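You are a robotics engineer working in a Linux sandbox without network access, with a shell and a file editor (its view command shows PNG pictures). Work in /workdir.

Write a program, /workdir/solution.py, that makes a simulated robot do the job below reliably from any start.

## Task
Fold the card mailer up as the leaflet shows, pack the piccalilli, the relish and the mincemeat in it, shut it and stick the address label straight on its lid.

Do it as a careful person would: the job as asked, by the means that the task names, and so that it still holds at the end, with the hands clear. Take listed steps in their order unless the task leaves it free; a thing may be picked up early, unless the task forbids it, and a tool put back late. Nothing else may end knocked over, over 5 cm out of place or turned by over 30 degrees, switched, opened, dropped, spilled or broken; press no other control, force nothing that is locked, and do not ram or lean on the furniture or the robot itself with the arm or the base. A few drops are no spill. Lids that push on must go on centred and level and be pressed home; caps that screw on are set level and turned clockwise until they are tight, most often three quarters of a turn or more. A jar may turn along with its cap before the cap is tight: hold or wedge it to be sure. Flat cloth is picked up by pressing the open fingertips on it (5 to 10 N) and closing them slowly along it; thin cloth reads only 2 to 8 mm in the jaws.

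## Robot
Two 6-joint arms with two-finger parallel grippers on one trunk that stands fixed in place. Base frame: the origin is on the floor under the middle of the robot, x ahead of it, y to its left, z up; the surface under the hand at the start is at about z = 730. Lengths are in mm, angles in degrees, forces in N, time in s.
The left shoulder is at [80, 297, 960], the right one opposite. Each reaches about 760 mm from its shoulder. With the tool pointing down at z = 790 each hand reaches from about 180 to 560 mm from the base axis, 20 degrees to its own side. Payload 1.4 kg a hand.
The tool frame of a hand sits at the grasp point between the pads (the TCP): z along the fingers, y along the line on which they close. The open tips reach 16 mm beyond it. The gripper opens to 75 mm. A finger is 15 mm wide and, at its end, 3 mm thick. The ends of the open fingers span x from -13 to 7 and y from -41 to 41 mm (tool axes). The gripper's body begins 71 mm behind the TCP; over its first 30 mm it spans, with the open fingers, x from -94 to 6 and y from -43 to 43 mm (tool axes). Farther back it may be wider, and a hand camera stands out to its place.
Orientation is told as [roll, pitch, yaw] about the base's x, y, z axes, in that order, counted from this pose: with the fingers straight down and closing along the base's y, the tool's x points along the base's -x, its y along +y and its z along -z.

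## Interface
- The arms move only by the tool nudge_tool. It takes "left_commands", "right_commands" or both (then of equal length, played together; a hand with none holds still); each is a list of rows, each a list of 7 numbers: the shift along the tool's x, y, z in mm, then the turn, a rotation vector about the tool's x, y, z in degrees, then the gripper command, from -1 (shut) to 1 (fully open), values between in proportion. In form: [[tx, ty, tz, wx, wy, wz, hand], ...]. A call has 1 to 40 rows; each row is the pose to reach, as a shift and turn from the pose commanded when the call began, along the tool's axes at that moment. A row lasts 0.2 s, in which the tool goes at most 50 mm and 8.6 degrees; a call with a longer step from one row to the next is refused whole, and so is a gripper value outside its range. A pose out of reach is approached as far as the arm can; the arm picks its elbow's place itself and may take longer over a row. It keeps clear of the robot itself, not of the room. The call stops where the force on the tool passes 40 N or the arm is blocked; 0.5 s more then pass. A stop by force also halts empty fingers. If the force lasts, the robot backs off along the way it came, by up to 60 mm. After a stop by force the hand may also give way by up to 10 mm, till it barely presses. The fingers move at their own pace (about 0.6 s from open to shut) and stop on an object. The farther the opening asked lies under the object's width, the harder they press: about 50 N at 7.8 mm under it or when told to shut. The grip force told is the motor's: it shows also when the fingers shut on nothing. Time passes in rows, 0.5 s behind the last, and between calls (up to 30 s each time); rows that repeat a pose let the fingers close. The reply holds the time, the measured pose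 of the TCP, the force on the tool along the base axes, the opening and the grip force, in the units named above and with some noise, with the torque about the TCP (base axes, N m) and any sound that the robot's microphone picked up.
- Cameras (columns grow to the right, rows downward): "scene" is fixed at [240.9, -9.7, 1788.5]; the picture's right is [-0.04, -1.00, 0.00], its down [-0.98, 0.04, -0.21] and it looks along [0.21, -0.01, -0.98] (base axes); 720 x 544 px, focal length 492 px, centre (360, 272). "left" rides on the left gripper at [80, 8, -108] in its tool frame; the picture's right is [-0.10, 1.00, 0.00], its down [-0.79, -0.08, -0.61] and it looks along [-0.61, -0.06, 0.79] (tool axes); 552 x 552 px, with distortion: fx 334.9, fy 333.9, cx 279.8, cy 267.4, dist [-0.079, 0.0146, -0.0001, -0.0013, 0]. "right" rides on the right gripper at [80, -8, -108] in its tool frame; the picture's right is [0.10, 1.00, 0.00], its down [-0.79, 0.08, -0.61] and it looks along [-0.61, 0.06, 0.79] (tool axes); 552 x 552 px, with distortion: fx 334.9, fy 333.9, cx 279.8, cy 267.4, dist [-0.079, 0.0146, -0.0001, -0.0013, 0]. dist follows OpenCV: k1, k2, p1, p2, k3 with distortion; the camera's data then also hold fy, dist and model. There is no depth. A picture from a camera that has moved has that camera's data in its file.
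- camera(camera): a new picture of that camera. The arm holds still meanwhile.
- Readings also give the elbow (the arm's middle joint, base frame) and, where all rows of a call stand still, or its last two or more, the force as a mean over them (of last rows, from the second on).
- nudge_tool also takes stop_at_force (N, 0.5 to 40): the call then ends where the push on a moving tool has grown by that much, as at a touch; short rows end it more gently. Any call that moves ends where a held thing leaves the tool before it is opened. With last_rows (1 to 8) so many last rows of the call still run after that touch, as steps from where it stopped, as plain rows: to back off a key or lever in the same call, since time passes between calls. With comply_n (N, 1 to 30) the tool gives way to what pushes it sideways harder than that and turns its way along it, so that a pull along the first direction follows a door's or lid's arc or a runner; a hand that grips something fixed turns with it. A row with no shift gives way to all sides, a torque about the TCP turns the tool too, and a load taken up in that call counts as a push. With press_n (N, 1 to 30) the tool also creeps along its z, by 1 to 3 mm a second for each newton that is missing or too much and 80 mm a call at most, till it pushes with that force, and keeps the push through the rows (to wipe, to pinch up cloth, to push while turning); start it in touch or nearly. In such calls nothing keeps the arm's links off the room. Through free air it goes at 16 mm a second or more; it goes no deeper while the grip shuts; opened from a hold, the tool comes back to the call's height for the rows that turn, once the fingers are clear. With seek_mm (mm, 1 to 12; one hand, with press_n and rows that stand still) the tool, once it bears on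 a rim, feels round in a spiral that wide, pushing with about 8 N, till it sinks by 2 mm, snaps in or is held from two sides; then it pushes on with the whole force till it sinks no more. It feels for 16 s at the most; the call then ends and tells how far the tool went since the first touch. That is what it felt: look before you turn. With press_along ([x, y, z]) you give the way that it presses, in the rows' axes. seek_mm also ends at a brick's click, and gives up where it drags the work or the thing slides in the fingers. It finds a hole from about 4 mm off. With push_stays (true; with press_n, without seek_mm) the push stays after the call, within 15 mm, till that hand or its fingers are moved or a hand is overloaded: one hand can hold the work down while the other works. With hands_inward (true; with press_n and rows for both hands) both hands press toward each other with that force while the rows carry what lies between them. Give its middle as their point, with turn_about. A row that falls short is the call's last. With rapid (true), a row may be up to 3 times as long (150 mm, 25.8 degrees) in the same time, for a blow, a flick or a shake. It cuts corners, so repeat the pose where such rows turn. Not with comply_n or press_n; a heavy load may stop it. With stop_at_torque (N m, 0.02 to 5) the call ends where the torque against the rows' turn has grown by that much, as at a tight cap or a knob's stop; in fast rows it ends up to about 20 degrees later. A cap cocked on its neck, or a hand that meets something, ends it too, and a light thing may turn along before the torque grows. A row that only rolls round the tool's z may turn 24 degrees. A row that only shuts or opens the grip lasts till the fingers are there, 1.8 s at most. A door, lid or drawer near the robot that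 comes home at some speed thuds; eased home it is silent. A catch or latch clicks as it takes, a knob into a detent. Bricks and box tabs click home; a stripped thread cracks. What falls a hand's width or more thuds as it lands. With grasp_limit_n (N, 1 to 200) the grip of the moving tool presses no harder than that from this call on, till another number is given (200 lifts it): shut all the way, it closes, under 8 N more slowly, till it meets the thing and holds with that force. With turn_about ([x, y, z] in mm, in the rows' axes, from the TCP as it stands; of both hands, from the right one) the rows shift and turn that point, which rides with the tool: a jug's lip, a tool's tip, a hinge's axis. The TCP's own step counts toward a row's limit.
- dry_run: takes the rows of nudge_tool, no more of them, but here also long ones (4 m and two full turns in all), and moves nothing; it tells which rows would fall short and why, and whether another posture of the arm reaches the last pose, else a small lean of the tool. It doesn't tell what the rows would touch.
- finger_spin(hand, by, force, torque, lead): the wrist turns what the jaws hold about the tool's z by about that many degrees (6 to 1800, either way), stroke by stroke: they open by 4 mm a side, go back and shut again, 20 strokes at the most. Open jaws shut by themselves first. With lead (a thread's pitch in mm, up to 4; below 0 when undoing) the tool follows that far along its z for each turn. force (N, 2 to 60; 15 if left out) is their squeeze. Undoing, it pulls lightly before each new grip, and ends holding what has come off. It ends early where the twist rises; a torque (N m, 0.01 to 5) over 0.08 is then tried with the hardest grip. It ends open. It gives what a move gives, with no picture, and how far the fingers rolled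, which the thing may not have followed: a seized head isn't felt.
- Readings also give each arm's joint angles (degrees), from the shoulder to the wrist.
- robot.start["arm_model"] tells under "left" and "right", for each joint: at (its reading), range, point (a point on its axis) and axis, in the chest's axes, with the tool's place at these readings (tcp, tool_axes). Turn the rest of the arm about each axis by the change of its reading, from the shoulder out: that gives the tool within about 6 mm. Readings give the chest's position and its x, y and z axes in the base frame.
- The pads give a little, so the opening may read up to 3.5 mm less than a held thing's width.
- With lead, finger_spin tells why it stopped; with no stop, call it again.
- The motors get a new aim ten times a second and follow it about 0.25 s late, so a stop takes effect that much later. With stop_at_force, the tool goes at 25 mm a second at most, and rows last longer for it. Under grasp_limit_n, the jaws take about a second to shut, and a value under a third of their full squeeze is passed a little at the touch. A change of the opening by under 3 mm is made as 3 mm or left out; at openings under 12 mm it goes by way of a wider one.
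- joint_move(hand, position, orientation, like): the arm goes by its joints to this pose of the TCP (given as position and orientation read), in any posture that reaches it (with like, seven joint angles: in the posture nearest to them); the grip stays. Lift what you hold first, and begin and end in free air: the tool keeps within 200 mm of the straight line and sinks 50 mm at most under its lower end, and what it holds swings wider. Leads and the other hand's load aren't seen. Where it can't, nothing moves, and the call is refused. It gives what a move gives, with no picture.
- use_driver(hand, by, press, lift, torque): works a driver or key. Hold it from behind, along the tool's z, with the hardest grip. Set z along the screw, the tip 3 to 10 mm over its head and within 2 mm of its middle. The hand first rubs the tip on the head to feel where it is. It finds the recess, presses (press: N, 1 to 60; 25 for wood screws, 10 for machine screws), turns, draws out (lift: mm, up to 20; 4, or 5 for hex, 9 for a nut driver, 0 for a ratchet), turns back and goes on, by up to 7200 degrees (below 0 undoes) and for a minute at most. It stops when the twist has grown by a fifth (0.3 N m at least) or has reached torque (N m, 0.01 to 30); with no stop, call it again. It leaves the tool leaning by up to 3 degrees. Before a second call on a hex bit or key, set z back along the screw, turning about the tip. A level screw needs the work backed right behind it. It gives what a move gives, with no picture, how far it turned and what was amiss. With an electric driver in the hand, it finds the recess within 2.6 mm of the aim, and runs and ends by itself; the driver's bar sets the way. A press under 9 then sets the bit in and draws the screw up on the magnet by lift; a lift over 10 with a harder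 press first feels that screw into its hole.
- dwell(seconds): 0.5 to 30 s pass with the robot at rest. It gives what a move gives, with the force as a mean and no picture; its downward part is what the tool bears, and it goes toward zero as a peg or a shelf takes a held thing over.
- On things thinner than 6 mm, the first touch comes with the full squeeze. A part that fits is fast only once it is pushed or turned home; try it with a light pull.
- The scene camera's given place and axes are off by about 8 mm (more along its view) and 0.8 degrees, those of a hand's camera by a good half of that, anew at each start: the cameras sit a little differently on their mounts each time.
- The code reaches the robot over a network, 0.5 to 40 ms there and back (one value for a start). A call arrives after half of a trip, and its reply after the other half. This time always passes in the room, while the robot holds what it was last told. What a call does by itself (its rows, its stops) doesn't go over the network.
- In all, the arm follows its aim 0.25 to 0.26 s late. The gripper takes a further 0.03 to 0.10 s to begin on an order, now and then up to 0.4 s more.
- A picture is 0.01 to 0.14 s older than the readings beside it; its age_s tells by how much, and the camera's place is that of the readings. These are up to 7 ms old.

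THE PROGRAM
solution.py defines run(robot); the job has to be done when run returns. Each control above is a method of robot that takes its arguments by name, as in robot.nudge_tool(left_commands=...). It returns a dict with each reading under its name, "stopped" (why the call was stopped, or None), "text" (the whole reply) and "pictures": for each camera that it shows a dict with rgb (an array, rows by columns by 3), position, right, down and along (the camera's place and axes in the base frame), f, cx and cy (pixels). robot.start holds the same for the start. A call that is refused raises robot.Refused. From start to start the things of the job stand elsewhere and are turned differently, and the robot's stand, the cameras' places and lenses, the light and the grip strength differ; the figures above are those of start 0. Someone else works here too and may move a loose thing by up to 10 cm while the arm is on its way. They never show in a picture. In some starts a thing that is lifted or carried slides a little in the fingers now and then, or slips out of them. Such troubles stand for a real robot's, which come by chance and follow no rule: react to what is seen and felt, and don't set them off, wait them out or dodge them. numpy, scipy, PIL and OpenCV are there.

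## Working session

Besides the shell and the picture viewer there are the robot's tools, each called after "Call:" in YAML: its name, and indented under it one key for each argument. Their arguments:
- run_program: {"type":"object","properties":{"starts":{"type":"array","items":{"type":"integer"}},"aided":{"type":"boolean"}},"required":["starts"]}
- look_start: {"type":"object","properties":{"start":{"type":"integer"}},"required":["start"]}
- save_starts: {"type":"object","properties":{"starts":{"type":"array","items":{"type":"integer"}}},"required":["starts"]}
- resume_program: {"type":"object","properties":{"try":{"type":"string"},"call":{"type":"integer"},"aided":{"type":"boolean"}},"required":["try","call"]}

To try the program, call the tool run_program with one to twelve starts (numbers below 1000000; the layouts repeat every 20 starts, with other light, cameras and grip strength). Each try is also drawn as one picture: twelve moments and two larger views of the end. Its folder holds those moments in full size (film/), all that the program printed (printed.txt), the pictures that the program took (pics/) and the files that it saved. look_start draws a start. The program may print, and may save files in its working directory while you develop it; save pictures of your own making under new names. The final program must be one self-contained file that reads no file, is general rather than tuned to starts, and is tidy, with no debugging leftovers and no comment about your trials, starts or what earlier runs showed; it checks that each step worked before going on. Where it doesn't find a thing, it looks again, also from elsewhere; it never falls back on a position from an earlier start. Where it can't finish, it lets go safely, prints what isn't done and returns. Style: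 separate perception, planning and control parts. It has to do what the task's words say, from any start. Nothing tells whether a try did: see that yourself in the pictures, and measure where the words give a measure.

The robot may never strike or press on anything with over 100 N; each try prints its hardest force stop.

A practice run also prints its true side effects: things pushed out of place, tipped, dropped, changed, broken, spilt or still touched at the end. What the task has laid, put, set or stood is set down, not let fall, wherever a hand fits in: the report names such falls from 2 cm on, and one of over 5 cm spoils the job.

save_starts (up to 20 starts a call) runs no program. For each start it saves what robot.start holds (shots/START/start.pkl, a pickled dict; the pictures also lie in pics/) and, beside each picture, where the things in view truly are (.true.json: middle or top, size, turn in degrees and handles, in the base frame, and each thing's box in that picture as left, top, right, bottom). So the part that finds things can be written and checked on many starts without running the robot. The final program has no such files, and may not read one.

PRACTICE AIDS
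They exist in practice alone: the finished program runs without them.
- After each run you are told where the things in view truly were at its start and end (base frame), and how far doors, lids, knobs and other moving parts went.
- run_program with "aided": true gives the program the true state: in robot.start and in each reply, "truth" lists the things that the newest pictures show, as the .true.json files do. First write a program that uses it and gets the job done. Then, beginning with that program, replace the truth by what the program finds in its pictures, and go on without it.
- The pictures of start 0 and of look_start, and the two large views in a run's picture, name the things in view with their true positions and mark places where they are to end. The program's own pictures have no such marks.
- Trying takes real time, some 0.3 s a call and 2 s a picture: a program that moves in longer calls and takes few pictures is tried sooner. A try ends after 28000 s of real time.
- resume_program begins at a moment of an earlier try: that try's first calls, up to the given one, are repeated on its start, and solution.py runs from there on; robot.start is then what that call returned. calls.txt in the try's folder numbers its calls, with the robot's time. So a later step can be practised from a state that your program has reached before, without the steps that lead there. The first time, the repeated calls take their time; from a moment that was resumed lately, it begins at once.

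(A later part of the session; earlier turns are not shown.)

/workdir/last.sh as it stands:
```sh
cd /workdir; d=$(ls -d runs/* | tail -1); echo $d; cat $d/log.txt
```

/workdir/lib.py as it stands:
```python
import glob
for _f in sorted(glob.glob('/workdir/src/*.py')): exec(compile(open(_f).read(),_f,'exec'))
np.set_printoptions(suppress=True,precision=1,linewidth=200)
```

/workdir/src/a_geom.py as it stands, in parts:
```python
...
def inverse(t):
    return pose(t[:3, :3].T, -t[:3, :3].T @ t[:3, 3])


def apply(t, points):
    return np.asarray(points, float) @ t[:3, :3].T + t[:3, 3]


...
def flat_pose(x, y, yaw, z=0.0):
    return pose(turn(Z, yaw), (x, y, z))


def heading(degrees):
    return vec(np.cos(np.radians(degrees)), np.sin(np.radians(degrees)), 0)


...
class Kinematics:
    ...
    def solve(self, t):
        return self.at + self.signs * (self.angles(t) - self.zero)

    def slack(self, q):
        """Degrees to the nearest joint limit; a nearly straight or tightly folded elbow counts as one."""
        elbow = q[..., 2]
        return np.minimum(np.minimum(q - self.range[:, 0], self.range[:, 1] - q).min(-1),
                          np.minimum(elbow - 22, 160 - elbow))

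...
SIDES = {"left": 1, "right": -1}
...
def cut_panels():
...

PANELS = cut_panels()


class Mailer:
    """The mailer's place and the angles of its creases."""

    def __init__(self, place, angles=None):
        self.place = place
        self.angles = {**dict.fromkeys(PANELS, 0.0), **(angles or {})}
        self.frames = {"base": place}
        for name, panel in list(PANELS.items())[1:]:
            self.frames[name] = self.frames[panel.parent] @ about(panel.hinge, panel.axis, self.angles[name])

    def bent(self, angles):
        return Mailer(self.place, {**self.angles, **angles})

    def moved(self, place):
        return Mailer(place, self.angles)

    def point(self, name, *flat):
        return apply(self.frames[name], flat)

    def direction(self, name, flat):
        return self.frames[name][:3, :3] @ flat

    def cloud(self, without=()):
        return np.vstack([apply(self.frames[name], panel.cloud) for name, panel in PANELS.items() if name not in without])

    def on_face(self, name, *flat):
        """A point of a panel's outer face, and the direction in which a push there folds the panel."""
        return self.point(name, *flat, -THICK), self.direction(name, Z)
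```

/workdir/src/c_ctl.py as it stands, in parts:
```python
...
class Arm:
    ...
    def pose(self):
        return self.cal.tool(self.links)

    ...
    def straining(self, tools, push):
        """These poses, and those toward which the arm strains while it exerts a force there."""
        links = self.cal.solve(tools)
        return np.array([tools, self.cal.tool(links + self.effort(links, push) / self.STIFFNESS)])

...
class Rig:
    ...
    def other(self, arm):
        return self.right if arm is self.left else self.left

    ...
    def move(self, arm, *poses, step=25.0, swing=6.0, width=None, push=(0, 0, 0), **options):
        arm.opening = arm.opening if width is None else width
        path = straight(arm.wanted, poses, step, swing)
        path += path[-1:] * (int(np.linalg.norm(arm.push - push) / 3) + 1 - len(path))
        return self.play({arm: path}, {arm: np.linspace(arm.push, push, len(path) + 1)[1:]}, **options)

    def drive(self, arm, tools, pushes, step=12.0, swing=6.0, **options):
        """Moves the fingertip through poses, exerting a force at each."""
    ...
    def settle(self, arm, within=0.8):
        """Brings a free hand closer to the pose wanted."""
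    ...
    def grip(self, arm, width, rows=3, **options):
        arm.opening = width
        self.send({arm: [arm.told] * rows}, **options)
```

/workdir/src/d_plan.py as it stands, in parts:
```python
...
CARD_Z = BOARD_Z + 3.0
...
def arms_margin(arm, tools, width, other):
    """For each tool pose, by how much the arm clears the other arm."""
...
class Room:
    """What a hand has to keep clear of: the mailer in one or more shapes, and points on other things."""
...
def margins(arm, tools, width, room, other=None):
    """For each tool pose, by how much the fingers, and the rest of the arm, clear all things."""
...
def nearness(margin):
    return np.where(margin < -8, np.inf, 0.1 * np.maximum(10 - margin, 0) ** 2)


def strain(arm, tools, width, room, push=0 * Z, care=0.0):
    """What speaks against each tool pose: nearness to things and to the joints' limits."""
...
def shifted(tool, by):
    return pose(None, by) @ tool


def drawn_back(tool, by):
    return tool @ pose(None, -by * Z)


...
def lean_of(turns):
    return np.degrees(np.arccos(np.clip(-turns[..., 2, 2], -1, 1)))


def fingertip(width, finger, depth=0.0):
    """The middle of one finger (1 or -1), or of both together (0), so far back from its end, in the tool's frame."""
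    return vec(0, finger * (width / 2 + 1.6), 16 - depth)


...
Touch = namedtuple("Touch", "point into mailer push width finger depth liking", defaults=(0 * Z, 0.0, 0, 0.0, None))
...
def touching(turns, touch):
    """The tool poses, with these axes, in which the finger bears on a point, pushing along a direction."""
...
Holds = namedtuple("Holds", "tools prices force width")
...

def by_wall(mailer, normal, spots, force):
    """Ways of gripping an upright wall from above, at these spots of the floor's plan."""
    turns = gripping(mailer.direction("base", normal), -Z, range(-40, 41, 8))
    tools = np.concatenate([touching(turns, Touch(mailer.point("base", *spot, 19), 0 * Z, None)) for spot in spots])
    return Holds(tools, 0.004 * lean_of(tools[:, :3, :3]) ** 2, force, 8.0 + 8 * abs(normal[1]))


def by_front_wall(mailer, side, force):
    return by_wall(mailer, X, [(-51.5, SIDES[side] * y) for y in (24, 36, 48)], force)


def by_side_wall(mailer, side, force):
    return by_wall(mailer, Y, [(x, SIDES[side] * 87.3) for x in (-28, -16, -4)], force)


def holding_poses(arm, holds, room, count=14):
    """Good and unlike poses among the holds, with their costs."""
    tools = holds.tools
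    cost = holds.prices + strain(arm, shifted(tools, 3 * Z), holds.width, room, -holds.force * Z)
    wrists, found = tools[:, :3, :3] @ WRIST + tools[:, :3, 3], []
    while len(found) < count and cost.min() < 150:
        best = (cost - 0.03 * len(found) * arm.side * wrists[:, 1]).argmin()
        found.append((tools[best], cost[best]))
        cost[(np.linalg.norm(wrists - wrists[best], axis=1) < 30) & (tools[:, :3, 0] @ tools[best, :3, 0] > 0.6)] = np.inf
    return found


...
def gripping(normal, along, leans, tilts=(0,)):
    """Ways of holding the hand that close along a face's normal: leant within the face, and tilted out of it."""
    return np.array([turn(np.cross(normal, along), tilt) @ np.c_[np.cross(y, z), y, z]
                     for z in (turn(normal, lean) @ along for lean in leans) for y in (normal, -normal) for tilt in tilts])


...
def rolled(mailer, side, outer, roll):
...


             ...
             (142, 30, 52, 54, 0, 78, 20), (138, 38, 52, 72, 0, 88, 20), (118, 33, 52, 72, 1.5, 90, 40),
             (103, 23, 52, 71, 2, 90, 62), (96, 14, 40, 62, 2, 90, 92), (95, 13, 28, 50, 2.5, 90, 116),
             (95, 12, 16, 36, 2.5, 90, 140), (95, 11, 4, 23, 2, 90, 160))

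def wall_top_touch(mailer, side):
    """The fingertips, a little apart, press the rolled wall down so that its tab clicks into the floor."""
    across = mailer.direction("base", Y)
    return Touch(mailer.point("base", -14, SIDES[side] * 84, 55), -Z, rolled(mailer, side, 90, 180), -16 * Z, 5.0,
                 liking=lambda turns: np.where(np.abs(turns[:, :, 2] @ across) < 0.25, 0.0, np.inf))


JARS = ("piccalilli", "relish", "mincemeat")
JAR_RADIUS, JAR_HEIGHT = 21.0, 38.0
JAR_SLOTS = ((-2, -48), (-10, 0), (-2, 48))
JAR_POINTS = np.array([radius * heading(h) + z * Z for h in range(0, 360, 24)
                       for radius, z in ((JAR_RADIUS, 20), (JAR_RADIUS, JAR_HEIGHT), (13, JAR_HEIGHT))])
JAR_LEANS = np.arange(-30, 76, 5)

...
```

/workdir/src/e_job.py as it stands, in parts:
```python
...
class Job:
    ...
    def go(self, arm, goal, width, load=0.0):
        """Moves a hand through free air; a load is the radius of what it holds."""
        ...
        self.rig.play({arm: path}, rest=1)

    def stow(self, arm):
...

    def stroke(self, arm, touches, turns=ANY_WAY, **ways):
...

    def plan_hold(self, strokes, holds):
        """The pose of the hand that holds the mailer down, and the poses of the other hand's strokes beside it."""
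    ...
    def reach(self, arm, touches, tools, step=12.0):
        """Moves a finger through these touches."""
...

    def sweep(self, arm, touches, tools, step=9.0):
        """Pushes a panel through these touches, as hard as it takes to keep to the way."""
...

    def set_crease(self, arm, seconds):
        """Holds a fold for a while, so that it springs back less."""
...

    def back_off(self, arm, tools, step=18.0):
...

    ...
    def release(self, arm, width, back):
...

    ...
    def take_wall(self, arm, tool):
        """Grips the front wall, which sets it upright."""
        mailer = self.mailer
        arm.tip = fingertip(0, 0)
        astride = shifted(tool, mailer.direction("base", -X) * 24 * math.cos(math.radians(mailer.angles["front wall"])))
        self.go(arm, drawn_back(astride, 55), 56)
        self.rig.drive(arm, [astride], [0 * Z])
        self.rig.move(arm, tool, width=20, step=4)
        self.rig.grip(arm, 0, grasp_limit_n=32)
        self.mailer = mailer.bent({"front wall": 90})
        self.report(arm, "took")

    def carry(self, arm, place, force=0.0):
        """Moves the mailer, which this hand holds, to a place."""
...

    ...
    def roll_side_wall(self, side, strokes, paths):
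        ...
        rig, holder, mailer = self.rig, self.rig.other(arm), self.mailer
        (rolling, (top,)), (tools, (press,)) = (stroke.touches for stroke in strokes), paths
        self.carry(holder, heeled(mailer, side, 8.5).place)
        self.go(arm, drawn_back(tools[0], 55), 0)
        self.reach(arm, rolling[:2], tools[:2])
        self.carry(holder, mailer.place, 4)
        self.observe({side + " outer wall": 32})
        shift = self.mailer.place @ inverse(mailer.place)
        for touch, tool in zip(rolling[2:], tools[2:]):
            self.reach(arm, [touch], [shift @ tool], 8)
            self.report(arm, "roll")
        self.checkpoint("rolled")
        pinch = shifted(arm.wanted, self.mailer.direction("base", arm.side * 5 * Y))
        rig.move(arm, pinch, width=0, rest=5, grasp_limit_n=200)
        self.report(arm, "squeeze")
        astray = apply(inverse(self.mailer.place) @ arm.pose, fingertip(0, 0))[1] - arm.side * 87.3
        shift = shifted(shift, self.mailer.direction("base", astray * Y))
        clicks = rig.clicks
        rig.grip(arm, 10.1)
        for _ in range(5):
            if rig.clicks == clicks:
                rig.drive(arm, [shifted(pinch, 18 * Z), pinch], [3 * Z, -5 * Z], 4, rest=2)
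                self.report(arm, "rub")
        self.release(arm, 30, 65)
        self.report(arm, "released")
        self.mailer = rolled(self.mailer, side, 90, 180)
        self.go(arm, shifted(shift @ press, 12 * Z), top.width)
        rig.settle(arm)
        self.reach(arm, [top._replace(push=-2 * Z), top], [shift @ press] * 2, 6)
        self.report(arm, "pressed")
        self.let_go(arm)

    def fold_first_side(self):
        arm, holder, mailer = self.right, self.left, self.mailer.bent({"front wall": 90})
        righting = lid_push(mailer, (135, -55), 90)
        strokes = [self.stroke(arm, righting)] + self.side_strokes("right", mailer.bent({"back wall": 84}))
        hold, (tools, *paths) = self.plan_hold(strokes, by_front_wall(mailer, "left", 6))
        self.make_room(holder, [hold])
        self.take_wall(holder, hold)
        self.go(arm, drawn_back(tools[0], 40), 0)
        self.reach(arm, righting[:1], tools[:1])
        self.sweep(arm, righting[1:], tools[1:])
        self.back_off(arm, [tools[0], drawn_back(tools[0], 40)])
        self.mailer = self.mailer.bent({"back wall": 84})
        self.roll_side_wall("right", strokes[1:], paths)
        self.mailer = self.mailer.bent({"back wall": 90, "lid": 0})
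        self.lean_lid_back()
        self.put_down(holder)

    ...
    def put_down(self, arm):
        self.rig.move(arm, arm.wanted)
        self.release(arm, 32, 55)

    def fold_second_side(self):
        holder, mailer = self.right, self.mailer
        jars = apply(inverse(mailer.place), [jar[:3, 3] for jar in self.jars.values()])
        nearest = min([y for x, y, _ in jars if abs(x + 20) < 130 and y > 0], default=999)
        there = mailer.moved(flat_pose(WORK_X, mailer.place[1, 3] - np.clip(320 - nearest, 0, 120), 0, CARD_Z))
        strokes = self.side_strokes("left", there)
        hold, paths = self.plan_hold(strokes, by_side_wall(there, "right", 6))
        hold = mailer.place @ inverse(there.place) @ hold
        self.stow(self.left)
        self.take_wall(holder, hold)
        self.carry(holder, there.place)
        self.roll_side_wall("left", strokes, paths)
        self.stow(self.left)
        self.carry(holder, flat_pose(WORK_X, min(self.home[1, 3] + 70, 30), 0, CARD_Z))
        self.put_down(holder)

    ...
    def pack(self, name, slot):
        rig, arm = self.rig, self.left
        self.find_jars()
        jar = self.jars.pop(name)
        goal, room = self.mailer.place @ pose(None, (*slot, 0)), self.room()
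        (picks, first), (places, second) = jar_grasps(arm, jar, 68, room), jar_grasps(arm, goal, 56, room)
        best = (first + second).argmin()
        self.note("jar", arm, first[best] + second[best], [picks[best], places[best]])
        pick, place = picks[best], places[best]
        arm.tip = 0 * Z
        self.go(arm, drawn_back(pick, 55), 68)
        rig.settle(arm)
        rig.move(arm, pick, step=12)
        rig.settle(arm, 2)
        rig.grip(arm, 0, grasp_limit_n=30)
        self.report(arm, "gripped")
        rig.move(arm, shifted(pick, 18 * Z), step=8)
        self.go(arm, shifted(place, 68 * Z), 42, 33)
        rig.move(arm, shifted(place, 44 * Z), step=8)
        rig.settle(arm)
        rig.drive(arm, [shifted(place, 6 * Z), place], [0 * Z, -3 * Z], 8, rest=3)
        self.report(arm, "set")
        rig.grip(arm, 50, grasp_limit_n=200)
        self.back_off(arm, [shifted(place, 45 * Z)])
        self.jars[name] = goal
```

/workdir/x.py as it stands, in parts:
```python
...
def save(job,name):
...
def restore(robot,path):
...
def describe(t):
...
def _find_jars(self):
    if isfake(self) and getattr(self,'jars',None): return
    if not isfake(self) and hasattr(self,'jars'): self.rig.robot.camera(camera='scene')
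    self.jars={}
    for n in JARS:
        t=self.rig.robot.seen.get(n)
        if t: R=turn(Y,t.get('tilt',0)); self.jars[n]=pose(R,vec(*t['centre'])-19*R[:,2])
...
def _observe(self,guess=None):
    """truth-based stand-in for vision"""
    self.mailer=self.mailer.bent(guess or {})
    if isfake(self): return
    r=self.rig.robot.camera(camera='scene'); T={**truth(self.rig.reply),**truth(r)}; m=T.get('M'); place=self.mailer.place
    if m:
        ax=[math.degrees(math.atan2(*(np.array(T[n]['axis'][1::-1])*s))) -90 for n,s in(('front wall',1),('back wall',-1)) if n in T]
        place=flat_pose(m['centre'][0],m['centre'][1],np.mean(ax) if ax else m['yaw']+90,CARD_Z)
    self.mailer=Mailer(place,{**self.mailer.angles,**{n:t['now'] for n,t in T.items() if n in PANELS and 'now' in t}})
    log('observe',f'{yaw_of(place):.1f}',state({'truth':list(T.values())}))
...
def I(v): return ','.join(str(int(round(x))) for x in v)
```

```bash
cd /workdir && sh last.sh | grep -v "^   [hp]"
```

```text
runs/069_start2
took t=488 l -49,46,21 m 3,-2,2 F 0,0,0 w2 M[358,-31,741] y-93 t1 bw=70 fw=89 lbe=90 lfe=92 rfe=89
carry t=502 l -52,54,14 m -1,5,-6 F 0,0,2 w2 M[355,-21,758] y-92 t8 bw=84 fw=86 low=4 rbe=88
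carry t=511 l -51,58,21 m 1,10,2 F 0,-4,-10 w2 M[357,-17,740] y-91 t0 fw=91 riw=9 row=28 rwt=10
observe -0.6 M[357, -17, 740] y-91 t0 fw=91 lbe=90 lfe=92 rbe=88 rfe=89 riw=9 row=28 rwt=10
roll t=513 r -28,-141,9 m -6,-5,-8 F 0,1,1 w28 riw=2 row=52 rwt=3
roll t=514 r -20,-149,22 m 2,-7,-8 F 0,1,2 w54 M[358,-17,740] fw=90 row=74 rwt=2
roll t=515 r -19,-144,34 m 3,-6,-4 F 0,2,0 w72 rbe=89 riw=3 row=85 rwt=4
roll t=517 r -24,-121,32 m -2,-3,-1 F 0,2,-1 w72 rbe=90 rfe=90 riw=12 row=90 rwt=14
roll t=518 r -24,-106,22 m -2,-3,-1 F 0,3,-4 w72 riw=13 rwt=38
roll t=520 r -26,-98,12 m -4,-2,-2 F 0,1,-4 w62 riw=12 rwt=82
roll t=521 r -26,-95,13 m -4,0,0 F 1,1,-7 w50 riw=21 rwt=93
roll t=522 r -24,-94,13 m -2,1,1 F 1,0,-5 w36 riw=44 rwt=96
roll t=524 r -24,-93,13 m -2,2,2 F 1,0,-4 w23 rbe=89 rfe=89 riw=63 row=89 rwt=97
SAVED rolled 069_start2 200
squeeze t=526 r -24,-100,12 m -2,0,1 F 1,0,-2 w9 M[359,-18,741] t1 fw=91 rbe=90 rfe=90 riw=109 row=90 rwt=71
   call 203 nudge_tool heard: click
rub t=531 r -27,-108,6 m -6,-8,-5 F 0,0,-2 w10 M[357,-26,740] y-92 t0 fw=90 rbe=89 riw=100 rwt=80
released t=533 r -39,-103,72 m 5,1,0 F -1,-1,2 w30 rfe=89 riw=99
pressed t=541 r -17,-85,55 m -3,0,-2 F 0,0,-15 w5 riw=84 rwt=95
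   lean r 3 -0/32/20 0/22/20 -0/12/20
set t=559 r 116,-45,91 m -1,0,-2 F 3,0,-2 w0 M[358,-26,740] bw=85 lid=-55 tf=-2
observe -1.7 M[358, -26, 740] y-92 t0 bw=88 fw=90 lbe=90 lfe=92 lid=-30 rwt=94 tf=-2
SAVED right 069_start2 223
took t=580 r -28,-87,20 m 0,0,1 F 0,0,0 w9 M[358,-27,741] bw=88 lid=-30 riw=86
carry t=583 r -28,-85,19 m 0,2,0 F 0,-1,0 w9 M[365,-112,741] y-90
carry t=584 r -28,-87,19 m 0,0,0 F 0,0,0 w9 M[365,-117,753] t8
carry t=594 r -27,-90,20 m 1,-3,1 F 0,0,-5 w9 M[367,-118,741] t0 liw=8 low=35 lwt=8 rbe=90 rfe=90
observe 0.0 M[367, -118, 741] y-90 t0 lbe=90 lfe=92 liw=8 low=35 lwt=8 rbe=90 rfe=90 riw=86 row=90 rwt=95
roll t=595 l -24,140,6 m -2,4,-11 F 0,1,2 w28 M[367,-117,742] y-91 t1 liw=4 low=49 lwt=4
roll t=597 l -23,147,20 m -1,5,-10 F 0,0,2 w54 M[367,-117,743] low=74 rwt=94
roll t=598 l -21,140,32 m 1,2,-6 F 0,0,1 w72 M[367,-118,741] t0 liw=3 low=88
roll t=599 l -22,118,34 m 0,0,1 F 0,-2,-1 w72 M[367,-118,740] liw=13 low=90 lwt=16
roll t=601 l -22,103,24 m 0,0,1 F 0,-2,-2 w72 lwt=38
roll t=602 l -21,94,15 m 1,-2,1 F 0,1,-2 w62 liw=12 lwt=76
roll t=603 l -21,94,11 m 1,-1,-2 F 0,0,-3 w50 y-90 liw=15 lwt=99
roll t=605 l -21,94,14 m 1,-1,2 F 0,0,-3 w35 lfe=91 liw=40
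roll t=606 l -21,93,15 m 1,-2,4 F 0,0,-4 w23 lfe=90 liw=59
SAVED rolled 069_start2 243
squeeze t=608 l -22,95,14 m 0,-5,3 F 0,1,-1 w19 M[367,-118,741] lbe=89 lfe=89 liw=73 low=89 lwt=90
rub t=613 l -22,102,17 m 0,2,6 F 0,0,-8 w12 M[366,-115,740] liw=103 lwt=71 rbe=89 riw=87 rwt=93
   call 247 nudge_tool stopped in row 8 (left hand): the held thing left the tool; the commanded pose is now the measured one
rub t=619 l -23,108,17 m -1,8,6 F 0,-1,-8 w9 M[367,-110,741] t1 lbe=90 lfe=90 liw=107 low=90 lwt=74 rfe=89 riw=88 rwt=92
rub t=622 l -25,108,17 m -3,8,6 F 0,-1,-8 w9 M[366,-109,741] y-89 liw=106
rub t=625 l -25,108,17 m -3,8,6 F 0,-1,-8 w9 M[366,-110,741]
rub t=628 l -25,109,17 m -3,9,6 F 0,-2,-8 w9 M[365,-110,741] t0
released t=630 l -30,102,73 m 3,-2,-2 F 0,0,1 w30 y-90 lbe=89 liw=103 lwt=76 rwt=93
   call 261 nudge_tool heard: click
pressed t=638 l -17,76,42 m -3,-3,-13 F 0,2,-11 w5 M[366,-111,740] lfe=89 liw=84 lwt=95 rwt=92
carry t=653 r -29,-83,21 m 1,0,2 F 0,0,-1 w9 M[364,34,742] bw=89 lid=-29 riw=87 rwt=93
observe 0.0 M[365, 33, 740] y-90 t0 lbe=89 lfe=89 liw=84 low=90 lwt=95
SAVED left 069_start2 269
   jar l 0 0/5/0 -90/5/-90
gripped t=679 l -23,255,25 m 1,1,1 F 0,0,0 w41 M[365,33,740]
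set t=694 l -4,-48,28 m -2,0,1 F 0,0,-3 w41 row=89 rwt=92
observe 0.0 M[365, 33, 740] y-90 t0 bw=89 fw=90 lid=-29 rbe=89 rfe=89 riw=87 row=90 rwt=92
   jar l 33 70/20/70 -110/20/-110
gripped t=711 l -84,175,25 m -1,0,1 F 0,0,-2 w41 
set t=726 l -13,3,29 m -3,3,2 F 0,-1,-5 w41 
observe 0.0 M[365, 33, 740] y-90 t0 bw=89 fw=90 liw=84 lwt=95 lid=-29 rbe=89 rfe=89 riw=87 row=90 rwt=92
   jar l 4 10/20/10 -90/20/-90
gripped t=747 l 232,242,20 m -4,1,-4 F 0,0,-1 w41 
set t=761 l -7,52,23 m -5,4,-4 F 0,0,-2 w41 liw=85 lwt=94
observe 0.0 M[365, 33, 740] y-90 t0 bw=89 fw=90 lbe=89 lfe=89 liw=85 low=90 lwt=94 lid=-29 riw=87 rwt=92
observe 0.0 M[365, 33, 740] y-90 t0 lbe=89 lfe=89 liw=85 low=90 lwt=94
SAVED packed 069_start2 328
```

```bash
cd /workdir && python - <<'E'
p=open('/workdir/src/d_plan.py').read()
p=p.replace('''(96, 14, 40, 62, 2, 90, 92), (95, 13, 28, 50, 2.5, 90, 116),
             (95, 12, 16, 36, 2.5, 90, 140), (95, 11, 4, 23, 2, 90, 160))''','''(96, 14, 40, 62, 2, 90, 92), (95, 10, 27, 53, 2.5, 90, 116),
             (95, 7, 15, 40, 3, 90, 140), (95, 5, 3, 26, 3, 90, 160), (94, 6, 0, 10.2, 3, 90, 180))''')
p=p.replace('''SIDES[side] * 84, 55), -Z, rolled(mailer, side, 90, 180), -16 * Z, 5.0,
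                 liking=lambda turns: np.where(np.abs(turns[:, :, 2] @ across) < 0.25, 0.0, np.inf))''','''SIDES[side] * 85.5, 55), -Z, rolled(mailer, side, 90, 180), -12 * Z, 5.0,
                 liking=lambda turns: np.where(np.abs(turns[:, :, 2] @ across) < 0.1, 0.0, np.inf))''')
p+='''

TWIST_SPOTS = {"left lid wing": [((167, 110), range(-165, -114, 10))], "right lid wing": [((167, -110), range(115, 166, 10))],
               "tuck flap": [((230, y), range(120, 241, 10)) for y in (-40, 0, 40)]}


def twist_paths(arm, shapes, name, things, count=6):
    """Good ways of gripping a flap and turning it through these shapes: for each the tool's poses and their cost."""
    grasps = np.array([pose(np.c_[np.cross(up, heading(way)), up, heading(way)], vec(*spot, -THICK / 2) - 16 * heading(way))
                       for spot, ways in TWIST_SPOTS[name] for way in ways for up in (Z, -Z)])
    paths = np.array([shape.frames[name] @ grasps for shape in shapes])
    cost = sum(strain(arm, tools, 3.0, Room([shape], things, (name,))) for shape, tools in zip(shapes, paths))
    cost = cost + strain(arm, drawn_back(paths[0], 40), 26.0, Room(shapes[:1], things))
    return [(paths[:, i], cost[i]) for i in np.argsort(cost)[:count] if np.isfinite(cost[i])]
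'''
open('/workdir/src/d_plan.py','w').write(p)
j=open('/workdir/src/e_job.py').read()
a=j.index('        for touch, tool in zip(rolling[2:], tools[2:]):'); b=j.index('        self.release(arm, 30, 65)')
j=j[:a]+'''        for touch, tool in zip(rolling[2:-1], tools[2:-1]):
            self.reach(arm, [touch], [shift @ tool], 8)
            self.report(arm, "roll")
        pinch, clicks, arm.tip = shift @ tools[-1], rig.clicks, fingertip(0, 0)
        for _ in range(4):
            if rig.clicks == clicks:
                rig.move(arm, pinch, width=0, rest=5, grasp_limit_n=200)
                self.report(arm, "squeeze")
                rig.grip(arm, rolling[-1].width)
                rig.drive(arm, [shifted(pinch, 20 * Z), pinch] * 2, [3 * Z, -4 * Z] * 2, 5, rest=2)
                self.report(arm, "rub")
        astray = apply(inverse(self.mailer.place), arm.at)[1] - arm.side * 87.3
        shift = shifted(shift, self.mailer.direction("base", astray * Y))
'''+j[b:]
open('/workdir/src/e_job.py','w').write(j)
E
cat > t.py <<'E'
from x import *
job=restore(None,'069_start2/packed')
for x,y in ((365,30),(330,0),(330,-80),(300,-40),(380,-80)):
  for lid in (-28,0):
    m=job.mailer.moved(flat_pose(x,y,0,CARD_Z)).bent({'lid':lid}); o=f'{x},{y},{lid}: '
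    for name,top in (('left lid wing',158),('right lid wing',158),('tuck flap',108)):
      o+='\n    '+name
      for a in (job.left,job.right):
        P=twist_paths(a,[m.bent({name:t}) for t in np.linspace(0,top,7)],name,np.zeros((0,3)))
        o+=f' {a.hand[0]}:'+(f'{P[0][1]:.0f} {describe(P[0][0][0])}>{describe(P[0][0][-1])}' if P else '-')
      m=m.bent({name:88})
    print(o)
E
python t.py
```

```text
365,30,-28: 
    left lid wing l:- r:-
    right lid wing l:- r:-
    tuck flap l:- r:-
365,30,0: 
    left lid wing l:- r:-
    right lid wing l:- r:-
    tuck flap l:- r:-
330,0,-28: 
    left lid wing l:- r:-
    right lid wing l:- r:-
    tuck flap l:- r:-
330,0,0: 
    left lid wing l:- r:-
    right lid wing l:- r:-
    tuck flap l:- r:-
330,-80,-28: 
    left lid wing l:- r:-
    right lid wing l:- r:-
    tuck flap l:55 -73/64/-105>-141/85/-60 r:-
330,-80,0: 
    left lid wing l:- r:-
    right lid wing l:- r:-
    tuck flap l:- r:-
300,-40,-28: 
    left lid wing l:- r:-
    right lid wing l:- r:-
    tuck flap l:52 -76/56/-112>-132/83/-50 r:-
300,-40,0: 
    left lid wing l:- r:-
    right lid wing l:- r:-
    tuck flap l:- r:-
380,-80,-28: 
    left lid wing l:- r:-
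    right lid wing l:- r:-
    tuck flap l:- r:-
380,-80,0: 
    left lid wing l:- r:-
    right lid wing l:- r:-
    tuck flap l:- r:-
```

```bash
cd /workdir && cat > t.py <<'E'
from x import *
job=restore(None,'069_start2/packed')
def show(a,m,name,top):
    shapes=[m.bent({name:t}) for t in np.linspace(0,top,6)]
    for spot,ways in TWIST_SPOTS[name]:
      for way in list(ways)[::2]:
        for up in (Z,-Z):
            g=pose(np.c_[np.cross(up, heading(way)), up, heading(way)], vec(*spot, -THICK / 2) - 16 * heading(way))
            T=np.array([s.frames[name]@g for s in shapes]); q=a.cal.solve(T); sl=a.kin.slack(q)
            M=np.array([margins(a,t[None],3.0,Room([s],np.zeros((0,3)),(name,)))[:,0] for s,t in zip(shapes,T)])
            if sl.min()>-25: print(a.hand[0],spot,way,up[2],'sl',I(sl),'f',I(M[:,0]),'r',I(M[:,1]),'q',I(q[sl.argmin()]))
m=job.mailer.moved(flat_pose(330,-30,0,CARD_Z))
for lid in (-28,0):
  print(lid)
  for a in (job.left,job.right): show(a,m.bent({'lid':lid}),'right lid wing',158)
print('tuck')
for a in (job.right,): show(a,m.bent({'lid':-28,'left lid wing':88,'right lid wing':88}),'tuck flap',108)
E
python t.py
```

```text
-28
0
r (167, -110) 135 1.0 sl 43,22,15,26,33,-6 f 24,24,24,24,17,-13 r 51,50,42,34,14,-12 q 48,45,74,85,128,124
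r (167, -110) 155 1.0 sl 43,41,38,43,38,8 f 21,21,18,3,-13,-20 r 23,22,19,12,0,-12 q 40,34,86,69,112,110
tuck
r (230, -40) 120 1.0 sl 15,29,35,20,5,-14 f 20,20,20,20,5,-10 r 67,67,53,41,33,9 q 24,39,160,-102,54,-84
r (230, -40) 120 -1.0 sl 14,12,13,15,17,-2 f 20,20,20,15,2,-10 r 57,56,47,39,33,25 q 10,44,145,-90,40,94
r (230, -40) 140 1.0 sl -14,30,50,25,6,-9 f 23,23,23,23,15,4 r 82,82,68,53,41,4 q 17,67,26,102,43,-68
r (230, -40) 140 -1.0 sl 4,13,12,13,8,-9 f 22,22,22,22,8,-8 r 73,73,60,48,38,20 q 19,39,157,-97,69,94
r (230, -40) 160 -1.0 sl -19,9,7,7,6,-7 f 25,25,25,25,19,5 r 89,89,75,60,48,7 q 15,65,32,107,63,105
r (230, 0) 120 1.0 sl 23,30,38,23,9,-10 f 20,20,20,20,9,-2 r 47,47,41,25,12,-2 q 32,39,156,-98,62,-83
r (230, 0) 120 -1.0 sl 2,1,3,8,15,-1 f 17,17,7,-6,-17,-27 r 22,21,13,5,-2,-9 q 18,44,143,-89,47,95
r (230, 0) 140 1.0 sl -16,33,54,30,12,-3 f 23,23,23,23,23,20 r 73,73,62,50,39,7 q 22,74,12,104,42,-61
r (230, 0) 140 -1.0 sl 8,5,5,7,11,-6 f 22,22,22,22,-2,-17 r 48,47,34,22,12,1 q 27,39,154,-94,77,96
r (230, 40) 120 1.0 sl 24,33,42,27,14,-5 f 20,20,20,20,20,19 r 12,12,8,1,-3,-3 q 39,40,150,-93,69,-82
r (230, 40) 120 -1.0 sl -10,-9,-5,2,11,1 f -9,-10,-10,-10,-12,-13 r -12,-12,-12,-12,-12,-12 q 18,46,88,42,26,128
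r (230, 40) 140 1.0 sl -15,34,59,36,19,3 f 22,22,22,22,22,20 r 48,48,39,25,12,3 q 26,77,7,102,42,-55
r (230, 40) 140 -1.0 sl 2,-1,-1,3,10,-1 f 22,22,22,5,-11,-9 r 24,24,10,-3,-12,-12 q 22,36,89,44,50,119
```

```bash
cd /workdir && python - <<'E'
p=open('/workdir/src/d_plan.py').read()
p=p.replace('''range(-165, -114, 10))], "right lid wing": [((167, -110), range(115, 166, 10))],
               "tuck flap": [((230, y), range(120, 241, 10)) for y in (-40, 0, 40)]}''','''range(-165, -104, 10))], "right lid wing": [((167, -110), range(105, 166, 10))],
               "tuck flap": [((231, y), range(120, 241, 10)) for y in (-35, 0, 35)]}''')
open('/workdir/src/d_plan.py','w').write(p)
E
cat > t.py <<'E'
from x import *
job=restore(None,'069_start2/packed')
N=np.zeros((0,3))
for x,y in ((300,-60),(330,-60),(330,0),(360,-60),(360,0),(385,-30)):
    m=job.mailer.moved(flat_pose(x,y,0,CARD_Z)); print(x,y)
    for name,a in (('left lid wing',job.left),('right lid wing',job.right)):
      o='   '+name[:5]
      for end in (-28,-10,10):
        P=twist_paths(a,[m.bent({name:t,'lid':np.interp(t,(0,70),(-28,end))}) for t in np.linspace(0,112,6)],name,N)
        o+=f' | {end}:'+(f'{P[0][1]:.0f} {describe(P[0][0][0])}>{describe(P[0][0][-1])}' if P else '-')
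      print(o)
    m=m.bent({'left lid wing':88,'right lid wing':88}); name='tuck flap'
    for a in (job.left,job.right):
      o='   tuck '+a.hand[0]
      for st,end in ((-28,-45),(-12,-45),(-12,-55)):
        P=twist_paths(a,[m.bent({name:t,'lid':np.interp(t,(30,105),(st,end))}) for t in np.linspace(0,105,6)],name,N)
        o+=f' | {st},{end}:'+(f'{P[0][1]:.0f} {describe(P[0][0][0])}>{describe(P[0][0][-1])}' if P else '-')
      print(o)
E
python t.py
```

```text
300 -60
   left  | -28:0 -75/60/-109>17/30/38 | -10:0 -75/60/-109>20/45/26 | 10:39 -81/44/-124>23/44/18
   right | -28:- | -10:- | 10:-
   tuck l | -28,-45:2 -76/56/-112>-120/71/-54 | -12,-45:0 -84/51/-100>-120/71/-54 | -12,-55:0 -84/51/-100>-114/65/-58
   tuck r | -28,-45:25 73/64/105>126/75/64 | -12,-45:5 87/32/111>107/64/34 | -12,-55:1 85/42/105>109/60/48
330 -60
   left  | -28:0 -71/68/-103>16/39/32 | -10:0 -71/68/-103>20/55/24 | 10:21 -75/60/-109>24/64/20
   right | -28:- | -10:- | 10:-
   tuck l | -28,-45:9 -73/64/-105>-126/75/-64 | -12,-45:0 -84/51/-100>-120/71/-54 | -12,-55:0 -84/51/-100>-114/65/-58
   tuck r | -28,-45:22 73/64/105>126/75/64 | -12,-45:2 85/42/105>113/67/44 | -12,-55:1 85/42/105>109/60/48
330 0
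   left  | -28:7 -71/68/-103>16/39/32 | -10:12 -75/60/-109>20/45/26 | 10:-
   right | -28:7 71/68/103>-16/39/-32 | -10:11 75/60/109>-20/45/-26 | 10:-
   tuck l | -28,-45:11 -73/64/-105>-126/75/-64 | -12,-45:0 -85/42/-105>-113/67/-44 | -12,-55:0 -84/51/-100>-114/65/-58
   tuck r | -28,-45:11 73/64/105>126/75/64 | -12,-45:0 85/42/105>113/67/44 | -12,-55:0 84/51/100>114/65/58
360 -60
   left  | -28:0 -71/68/-103>16/39/32 | -10:0 -71/68/-103>20/55/24 | 10:8 -75/60/-109>24/64/20
   right | -28:- | -10:- | 10:-
   tuck l | -28,-45:17 -73/64/-105>-126/75/-64 | -12,-45:0 -84/51/-100>-120/71/-54 | -12,-55:0 -84/51/-100>-114/65/-58
   tuck r | -28,-45:1034 -107/64/105>-54/75/64 | -12,-45:2 84/51/100>120/71/54 | -12,-55:0 84/51/100>114/65/58
360 0
   left  | -28:- | -10:- | 10:-
   right | -28:- | -10:- | 10:-
   tuck l | -28,-45:20 -73/64/-105>-126/75/-64 | -12,-45:0 -84/51/-100>-120/71/-54 | -12,-55:0 -84/51/-100>-114/65/-58
   tuck r | -28,-45:19 73/64/105>126/75/64 | -12,-45:0 84/51/100>120/71/54 | -12,-55:0 84/51/100>114/65/58
385 -30
   left  | -28:9 -68/77/-97>15/49/29 | -10:10 -68/77/-97>19/65/24 | 10:-
   right | -28:- | -10:- | 10:-
   tuck l | -28,-45:- | -12,-45:0 -84/51/-100>-120/71/-54 | -12,-55:0 -84/51/-100>-114/65/-58
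   tuck r | -28,-45:1064 -107/64/105>-54/75/64 | -12,-45:1 84/51/100>120/71/54 | -12,-55:1 84/51/100>114/65/58
```

```bash
cd /workdir && python - <<'E'
p=open('/workdir/src/d_plan.py').read()
p=p[:p.index('TWIST_SPOTS')]+'''TWIST_SPOTS = {"left lid wing": [((166, 106), range(-165, -104, 10))], "right lid wing": [((166, -106), range(105, 166, 10))],
               "tuck flap": [((229, y), range(120, 241, 10)) for y in (-35, 0, 35)]}


class Twist:
    """The ways in which a hand can grip a flap and turn it through these shapes of the mailer."""

    def __init__(self, arm, name, shapes, things):
        self.arm, self.touches = arm, [Touch(None, None, shape, width=3.0) for shape in shapes]
        grasps = np.array([pose(np.c_[np.cross(up, heading(way)), up, heading(way)], vec(*spot, -THICK / 2) - 16 * heading(way))
                           for spot, ways in TWIST_SPOTS[name] for way in ways for up in (Z, -Z)])
        self.paths = np.array([shape.frames[name] @ grasps for shape in shapes])
        self.cost = strain(arm, drawn_back(self.paths[0], 45), 30.0, Room(shapes[:1], things))
        for shape, tools in zip(shapes, self.paths):
            self.cost += strain(arm, tools, 3.0, Room([shape], things, (name,)))

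    def best(self, other):
        cost = self.cost + sum(nearness(arms_margin(self.arm, tools, 30.0, other)) for tools in self.paths)
        return list(self.paths[:, cost.argmin()]), cost.min()


def wing_plough(mailer, side):
    """With one finger behind the lid, the other pushes the half-raised wing in until it lies between them."""
    s, normal = SIDES[side], mailer.direction("lid", Z)
    inward = mailer.direction("lid", -s * Y)
    steps = ((118, 0, 58), (92, 2, 66), (76, 3, 102), (58, 2, 136), (40, 1, 148))
    touches = [Touch(mailer.point("lid", 162, s * y, 7), 0 * Z, mailer.bent({side + " lid wing": angle}), force * inward, 36.0)
               for y, force, angle in steps]
    return touches, gripping(normal, inward, -s * np.arange(0, 41, 5))
'''
open('/workdir/src/d_plan.py','w').write(p)
j=open('/workdir/src/e_job.py').read()
j+='''
    # ------------------------------------------------------------------ shutting

    def bring(self, holder, there, strokes, force):
        """Takes the mailer by a side wall to where these strokes are to be made, and holds it down there."""
        hold, paths = self.plan_hold(strokes, by_side_wall(there, holder.hand, force))
        self.stow(self.rig.other(holder))
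        self.take_wall(holder, self.mailer.place @ inverse(there.place) @ hold)
        self.carry(holder, there.place)
        self.carry(holder, there.place, force)
        self.observe()
        return [[self.mailer.frames["lid"] @ inverse(there.frames["lid"]) @ tool for tool in path] for path in paths]

    def twist(self, arm, tools):
        """Grips a flap, folds it through these poses, and lets it go half way back."""
        rig = self.rig
        arm.tip = fingertip(0, 0)
        self.go(arm, drawn_back(tools[0], 45), 30)
        rig.move(arm, tools[0], step=12)
        rig.settle(arm, 2)
        rig.grip(arm, 0)
        self.report(arm, "gripped")
        rig.drive(arm, tools[1:], np.zeros((len(tools) - 1, 3)), rest=4)
        self.report(arm, "twisted")
        self.back_off(arm, tools[-2:len(tools) // 2 - 1:-1])
        self.release(arm, 30, 45)
        self.report(arm, "off")

    def fold_wing(self, side):
        arm, name = self.rig.arms[side], side + " lid wing"
        holder = self.rig.other(arm)
        x = max(330, self.home[0, 3] - 80)
        there = self.mailer.moved(flat_pose(x, -arm.side * (x - 280), 0, CARD_Z))
        strokes = [Twist(arm, name, [there.bent({name: angle}) for angle in np.linspace(0, 114, 6)], self.things()),
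                   self.stroke(arm, *wing_plough(there, side), upright=0, turning=6)]
        first, second = self.bring(holder, there, strokes, 14)
        self.twist(arm, first)
        self.mailer = self.mailer.bent({name: 58})
        self.go(arm, drawn_back(second[0], 15), 36)
        self.sweep(arm, strokes[1].touches, second)
        self.rig.move(arm, shifted(second[-1], self.mailer.direction("lid", -4 * Z)), width=13, rest=4)
        self.set_crease(arm, 3)
        self.release(arm, 40, 85)
        self.report(arm, "off")
        self.mailer = self.mailer.bent({name: 90})
        self.put_down(holder)
'''
open('/workdir/src/e_job.py','w').write(j)
E
cat > solution.py <<'E'
import sys; sys.path.insert(0,'/workdir')
from x import *
def run(robot):
    job=self=restore(robot,'069_start2/packed'); rig=job.rig; job.jars={}
    job.fold_wing('left'); job.observe(); save(job,'lw')
    job.fold_wing('right'); job.observe(); save(job,'rw')
if __name__=='__main__': run(None)
E
python solution.py
```

```text
   hold r 27 0/8/0
   push l 0 -74/60/-109 -53/49/-91 -34/38/-69 -16/29/-39 1/25/2 18/30/42
   push l 0 -73/64/-106
SAVED lw workdir 356Traceback (most recent call last):
  File "/workdir/solution.py", line 7, in <module>
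    if __name__=='__main__': run(None)
                             ~~~^^^^^^
  File "/workdir/solution.py", line 6, in run
    job.fold_wing('right'); job.observe(); save(job,'rw')
    ~~~~~~~~~~~~~^^^^^^^^^
  File "/workdir/src/e_job.py", line 388, in fold_wing
    first, second = self.bring(holder, there, strokes, 14)
                    ~~~~~~~~~~^^^^^^^^^^^^^^^^^^^^^^^^^^^^
  File "/workdir/src/e_job.py", line 358, in bring
    hold, paths = self.plan_hold(strokes, by_side_wall(there, holder.hand, force))
                  ~~~~~~~~~~~~~~^^^^^^^^^^^^^^^^^^^^^^^^^^^^^^^^^^^^^^^^^^^^^^^^^^
  File "/workdir/src/e_job.py", line 70, in plan_hold
    raise Trouble("there is no room for both hands at the mailer")
lib.Trouble: there is no room for both hands at the mailer
```

```bash
cd /workdir && cat > t.py <<'E'
from x import *
job=restore(None,'/tmp/fake_lw.pkl'); arm=job.right; name='right lid wing'
for y in (50,70,90):
    there=job.mailer.moved(flat_pose(330,y,0,CARD_Z))
    T=Twist(arm, name, [there.bent({name: angle}) for angle in np.linspace(0, 114, 6)], job.things()); print(T.cost)
    S=job.stroke(arm, *wing_plough(there, 'right'), upright=0, turning=6); print(S.best()[1])
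    for H in (by_side_wall(there,'left',14),by_front_wall(there,'left',14)):
      for h,c in holding_poses(job.left,H,Room([there],job.things()),4):
        st=Stance(job.left,job.left.straining(h,-14*Z),16); print(describe(h),round(c),T.best(st)[1],S.best(st)[1])
E
python t.py
```

```text
[8.1 inf 0.1 inf 2.5 inf inf inf inf inf inf inf inf inf]
0.025648369867459733
-90/0/0 0 inf 0.025648369867459733
-90/8/-90 0 inf 0.025648369867459733
-90/24/-90 2 inf 0.025648369867459733
-90/40/-90 9 2.79706567437933 0.025648369867459733
[ 7.5  inf  0.1  inf  1.2  inf 18.6  inf  inf  inf  inf  inf  inf  inf]
0.006877889272705408
-90/0/0 0 inf 0.006877889272705408
-90/8/-90 0 inf 0.006877889272705408
-90/24/-90 2 inf 0.006877889272705408
-90/40/-90 10 1.2218011068489063 0.006877889272705408
[6.2 inf 0.2 inf 4.3 inf inf inf inf inf inf inf inf inf]
0.006877889272705408
-90/0/0 0 inf 0.006877889272705408
-90/8/-90 0 inf 0.006877889272705408
-90/24/-90 2 inf 0.006877889272705408
90/16/-90 8 inf 0.006877889272705408
```

```bash
cd /workdir && python - <<'E'
g=open('/workdir/src/a_geom.py').read()
g=g.replace('''PANELS = cut_panels()
''','''PANELS = cut_panels()

JARS = ("piccalilli", "relish", "mincemeat")
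JAR_RADIUS, JAR_HEIGHT = 21.0, 38.0
JAR_POINTS = np.array([radius * heading(h) + z * Z for h in range(0, 360, 24)
                       for radius, z in ((JAR_RADIUS, 20), (JAR_RADIUS, JAR_HEIGHT), (13, JAR_HEIGHT))])
''')
g=g.replace('''    """The mailer's place and the angles of its creases."""

    def __init__(self, place, angles=None):
        self.place = place
''','''    """The mailer's place, the angles of its creases, and the spots of its floor on which jars stand."""

    contents = ()

    def __init__(self, place, angles=None, contents=()):
        self.place, self.contents = place, contents
''').replace("Mailer(self.place, {**self.angles, **angles})","Mailer(self.place, {**self.angles, **angles}, self.contents)").replace("Mailer(place, self.angles)","Mailer(place, self.angles, self.contents)")
g=g.replace('''        return np.vstack([apply(self.frames[name], panel.cloud) for name, panel in PANELS.items() if name not in without])''','''        return np.vstack([apply(self.frames[name], panel.cloud) for name, panel in PANELS.items() if name not in without]
                         + [apply(self.place, JAR_POINTS + (*spot, 0)) for spot in self.contents])''')
open('/workdir/src/a_geom.py','w').write(g)
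p=open('/workdir/src/d_plan.py').read()
a=p.index('JARS = ('); b=p.index('JAR_LEANS')
p=p[:a]+'JAR_SLOTS = ((-2, -48), (-10, 0), (-2, 48))\n'+p[b:]
a=p.index('def by_wall'); b=p.index('def holding_poses')
p=p[:a]+'''def by_walls(mailer, side, walls, force):
    """Ways of gripping upright walls from above: the front wall toward a side, or that side's wall."""
    s = SIDES[side]
    spots = {"front": [(X, -51.5, s * y) for y in (24, 36, 48, 60)], "side": [(Y, x, s * 87.3) for x in (-28, -16, -4)]}
    tools = np.concatenate([touching(gripping(mailer.direction("base", normal), -Z, range(-48, 49, 8)),
                                     Touch(mailer.point("base", x, y, 19), 0 * Z, None))
                            for wall in walls for normal, x, y in spots[wall]])
    return Holds(tools, 0.004 * lean_of(tools[:, :3, :3]) ** 2, force, 16.0 if "side" in walls else 8.0)


'''+p[b:]
p=p.replace("arms_margin(self.arm, tools, 30.0, other)) for tools in self.paths","arms_margin(self.arm, tools, 12.0, other)) for tools in self.paths")
open('/workdir/src/d_plan.py','w').write(p)
j=open('/workdir/src/e_job.py').read()
j=j.replace('by_front_wall(mailer, "left", 6)','by_walls(mailer, "left", ["front"], 6)').replace('by_side_wall(there, "right", 6)','by_walls(there, "right", ["side"], 6)').replace('by_side_wall(there, holder.hand, force)','by_walls(there, holder.hand, ["front", "side"], force)')
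j=j.replace("self.go(arm, drawn_back(astride, 55), 56)",'self.go(arm, drawn_back(astride, 55), 28 if mailer.contents else 56)')
j=j.replace("        self.jars[name] = goal\n","        self.mailer = Mailer(self.mailer.place, self.mailer.angles, (*self.mailer.contents, slot))\n")
j=j.replace("self.release(arm, 32, 55)","self.release(arm, 28, 55)")
open('/workdir/src/e_job.py','w').write(j)
x=open('x.py').read()
x=x.replace("if n in PANELS and 'now' in t}})","if n in PANELS and 'now' in t}},self.mailer.contents)").replace("    for n in JARS:\n","    for n in JARS[len(self.mailer.contents):]:\n")
open('x.py','w').write(x)
E
sed -i 's/job.jars={}/job.jars={}; job.mailer.contents=JAR_SLOTS/' solution.py; python solution.py
```

```text
   hold r 12 90/32/90
   push l 0 -74/60/-109 -53/49/-91 -34/38/-69 -16/29/-39 1/25/2 18/30/42
   push l 0 -73/64/-106
SAVED lw workdir 356
   hold l 15 -90/48/-90
   push r 0 74/60/109 53/49/91 34/38/69 16/29/39 -1/25/-2 -18/30/-42
   push r 0 73/64/106
SAVED rw workdir 384
```

Call:
resume_program:
  try: "069_start2"
  call: 328
  aided: true

```text
start 2: the program ran to its end; ended at 898 s after 62 calls; force stops 0; side effects: none; picture: runs/070_start2/film.png
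truly, at the start (base frame, mm): card mailer middle [347.0, -30.0, 740.0], turned -90.0 degrees; piccalilli middle [340.0, 287.0, 758.0], turned 177.0 degrees; card mailer inside top [351.0, -30.0, 742.0], turned -90.0 degrees; relish middle [282.0, 208.0, 758.0], turned -91.0 degrees; mincemeat middle [600.0, 274.0, 758.0], turned -96.0 degrees; address label middle [461.0, -365.0, 814.0], turned -90.0 degrees; card mailer left inner wall middle [348.0, 147.0, 740.0], turned to -0.0 degrees (shut 90.0, open 0.0); card mailer right outer wall middle [346.0, -147.0, 740.0], turned to 0.0 degrees (shut 90.0, open 0.0); card mailer right front ear middle [270.0, -139.0, 740.0], turned to -0.0 degrees (shut 90.0, open 0.0); card mailer front wall middle [269.0, -29.0, 740.0], turned to 0.0 degrees (shut 90.0, open 0.0); card mailer right wall top middle [346.0, -177.0, 740.0], turned to -0.0 degrees (shut 90.0, open 0.0); card mailer left wall top middle [348.0, 118.0, 740.0], turned to -0.0 degrees (shut 90.0, open 0.0); card mailer right inner wall middle [346.0, -206.0, 740.0], turned to -0.0 degrees (shut 90.0, open 0.0); card mailer right back ear middle [423.0, -140.0, 740.0], turned to 0.0 degrees (shut 90.0, open 0.0); card mailer left outer wall middle [347.0, 88.0, 740.0], turned to 0.0 degrees (shut 90.0, open 0.0); card mailer back wall middle [425.0, -30.0, 740.0], turned to -0.0 degrees (shut 90.0, open 0.0)
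truly, at the end (base frame, mm): card mailer middle [333.0, 50.0, 740.0], turned -91.0 degrees; piccalilli middle [332.0, 6.0, 761.0], turned 84.0 degrees; card mailer inside top [337.0, 49.0, 742.0], turned -91.0 degrees; relish middle [322.0, 55.0, 761.0], turned 89.0 degrees; mincemeat middle [332.0, 101.0, 761.0], turned 164.0 degrees; address label middle [461.0, -365.0, 814.0], turned -90.0 degrees; card mailer left front ear middle [305.0, 138.0, 766.0], turned to 89.4 degrees (shut 90.0, open 0.0); card mailer left wall top middle [335.0, 137.0, 793.0], turned to 94.2 degrees (shut 90.0, open 0.0); card mailer left inner wall middle [335.0, 133.0, 767.0], turned to 85.0 degrees (shut 90.0, open 0.0); card mailer left outer wall middle [335.0, 141.0, 767.0], turned to 89.5 degrees (shut 90.0, open 0.0); card mailer right lid wing middle [393.0, -28.0, 847.0], turned to 97.9 degrees (shut 90.0, open 0.0); card mailer left back ear middle [364.0, 137.0, 766.0], turned to 89.4 degrees (shut 90.0, open 0.0); card mailer front wall middle [282.0, 50.0, 767.0], turned to 89.1 degrees (shut 90.0, open 0.0); card mailer left lid wing middle [396.0, 125.0, 847.0], turned to 98.3 degrees (shut 90.0, open 0.0); card mailer back wall middle [385.0, 49.0, 767.0], turned to 89.3 degrees (shut 90.0, open 0.0); card mailer tuck flap middle [447.0, 47.0, 900.0], turned to 1.3 degrees (shut 90.0, open 0.0)
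truly, parts that move: card mailer left inner wall turns from 90 (shut) to 0 (open) degrees: -0 at the start, -0 to 106.7 on the way, 85 at the end; card mailer right outer wall turns from 90 (shut) to 0 (open) degrees: 0 at the start, 0 to 90.5 on the way, 89.5 at the end; card mailer right front ear turns from 90 (shut) to 0 (open) degrees: -0 at the start, -0 to 90.1 on the way, 89.4 at the end; card mailer front wall turns from 90 (shut) to 0 (open) degrees: 0 at the start, 0 to 90.7 on the way, 89.1 at the end; card mailer right wall top turns from 90 (shut) to 0 (open) degrees: -0 at the start, -0.2 to 96.9 on the way, 91.9 at the end; card mailer left wall top turns from 90 (shut) to 0 (open) degrees: -0 at the start, -0 to 99.4 on the way, 94.2 at the end; card mailer right inner wall turns from 90 (shut) to 0 (open) degrees: -0 at the start, -0 to 109.1 on the way, 87.4 at the end; card mailer right back ear turns from 90 (shut) to 0 (open) degrees: 0 at the start, 0 to 90.4 on the way, 89.4 at the end
```

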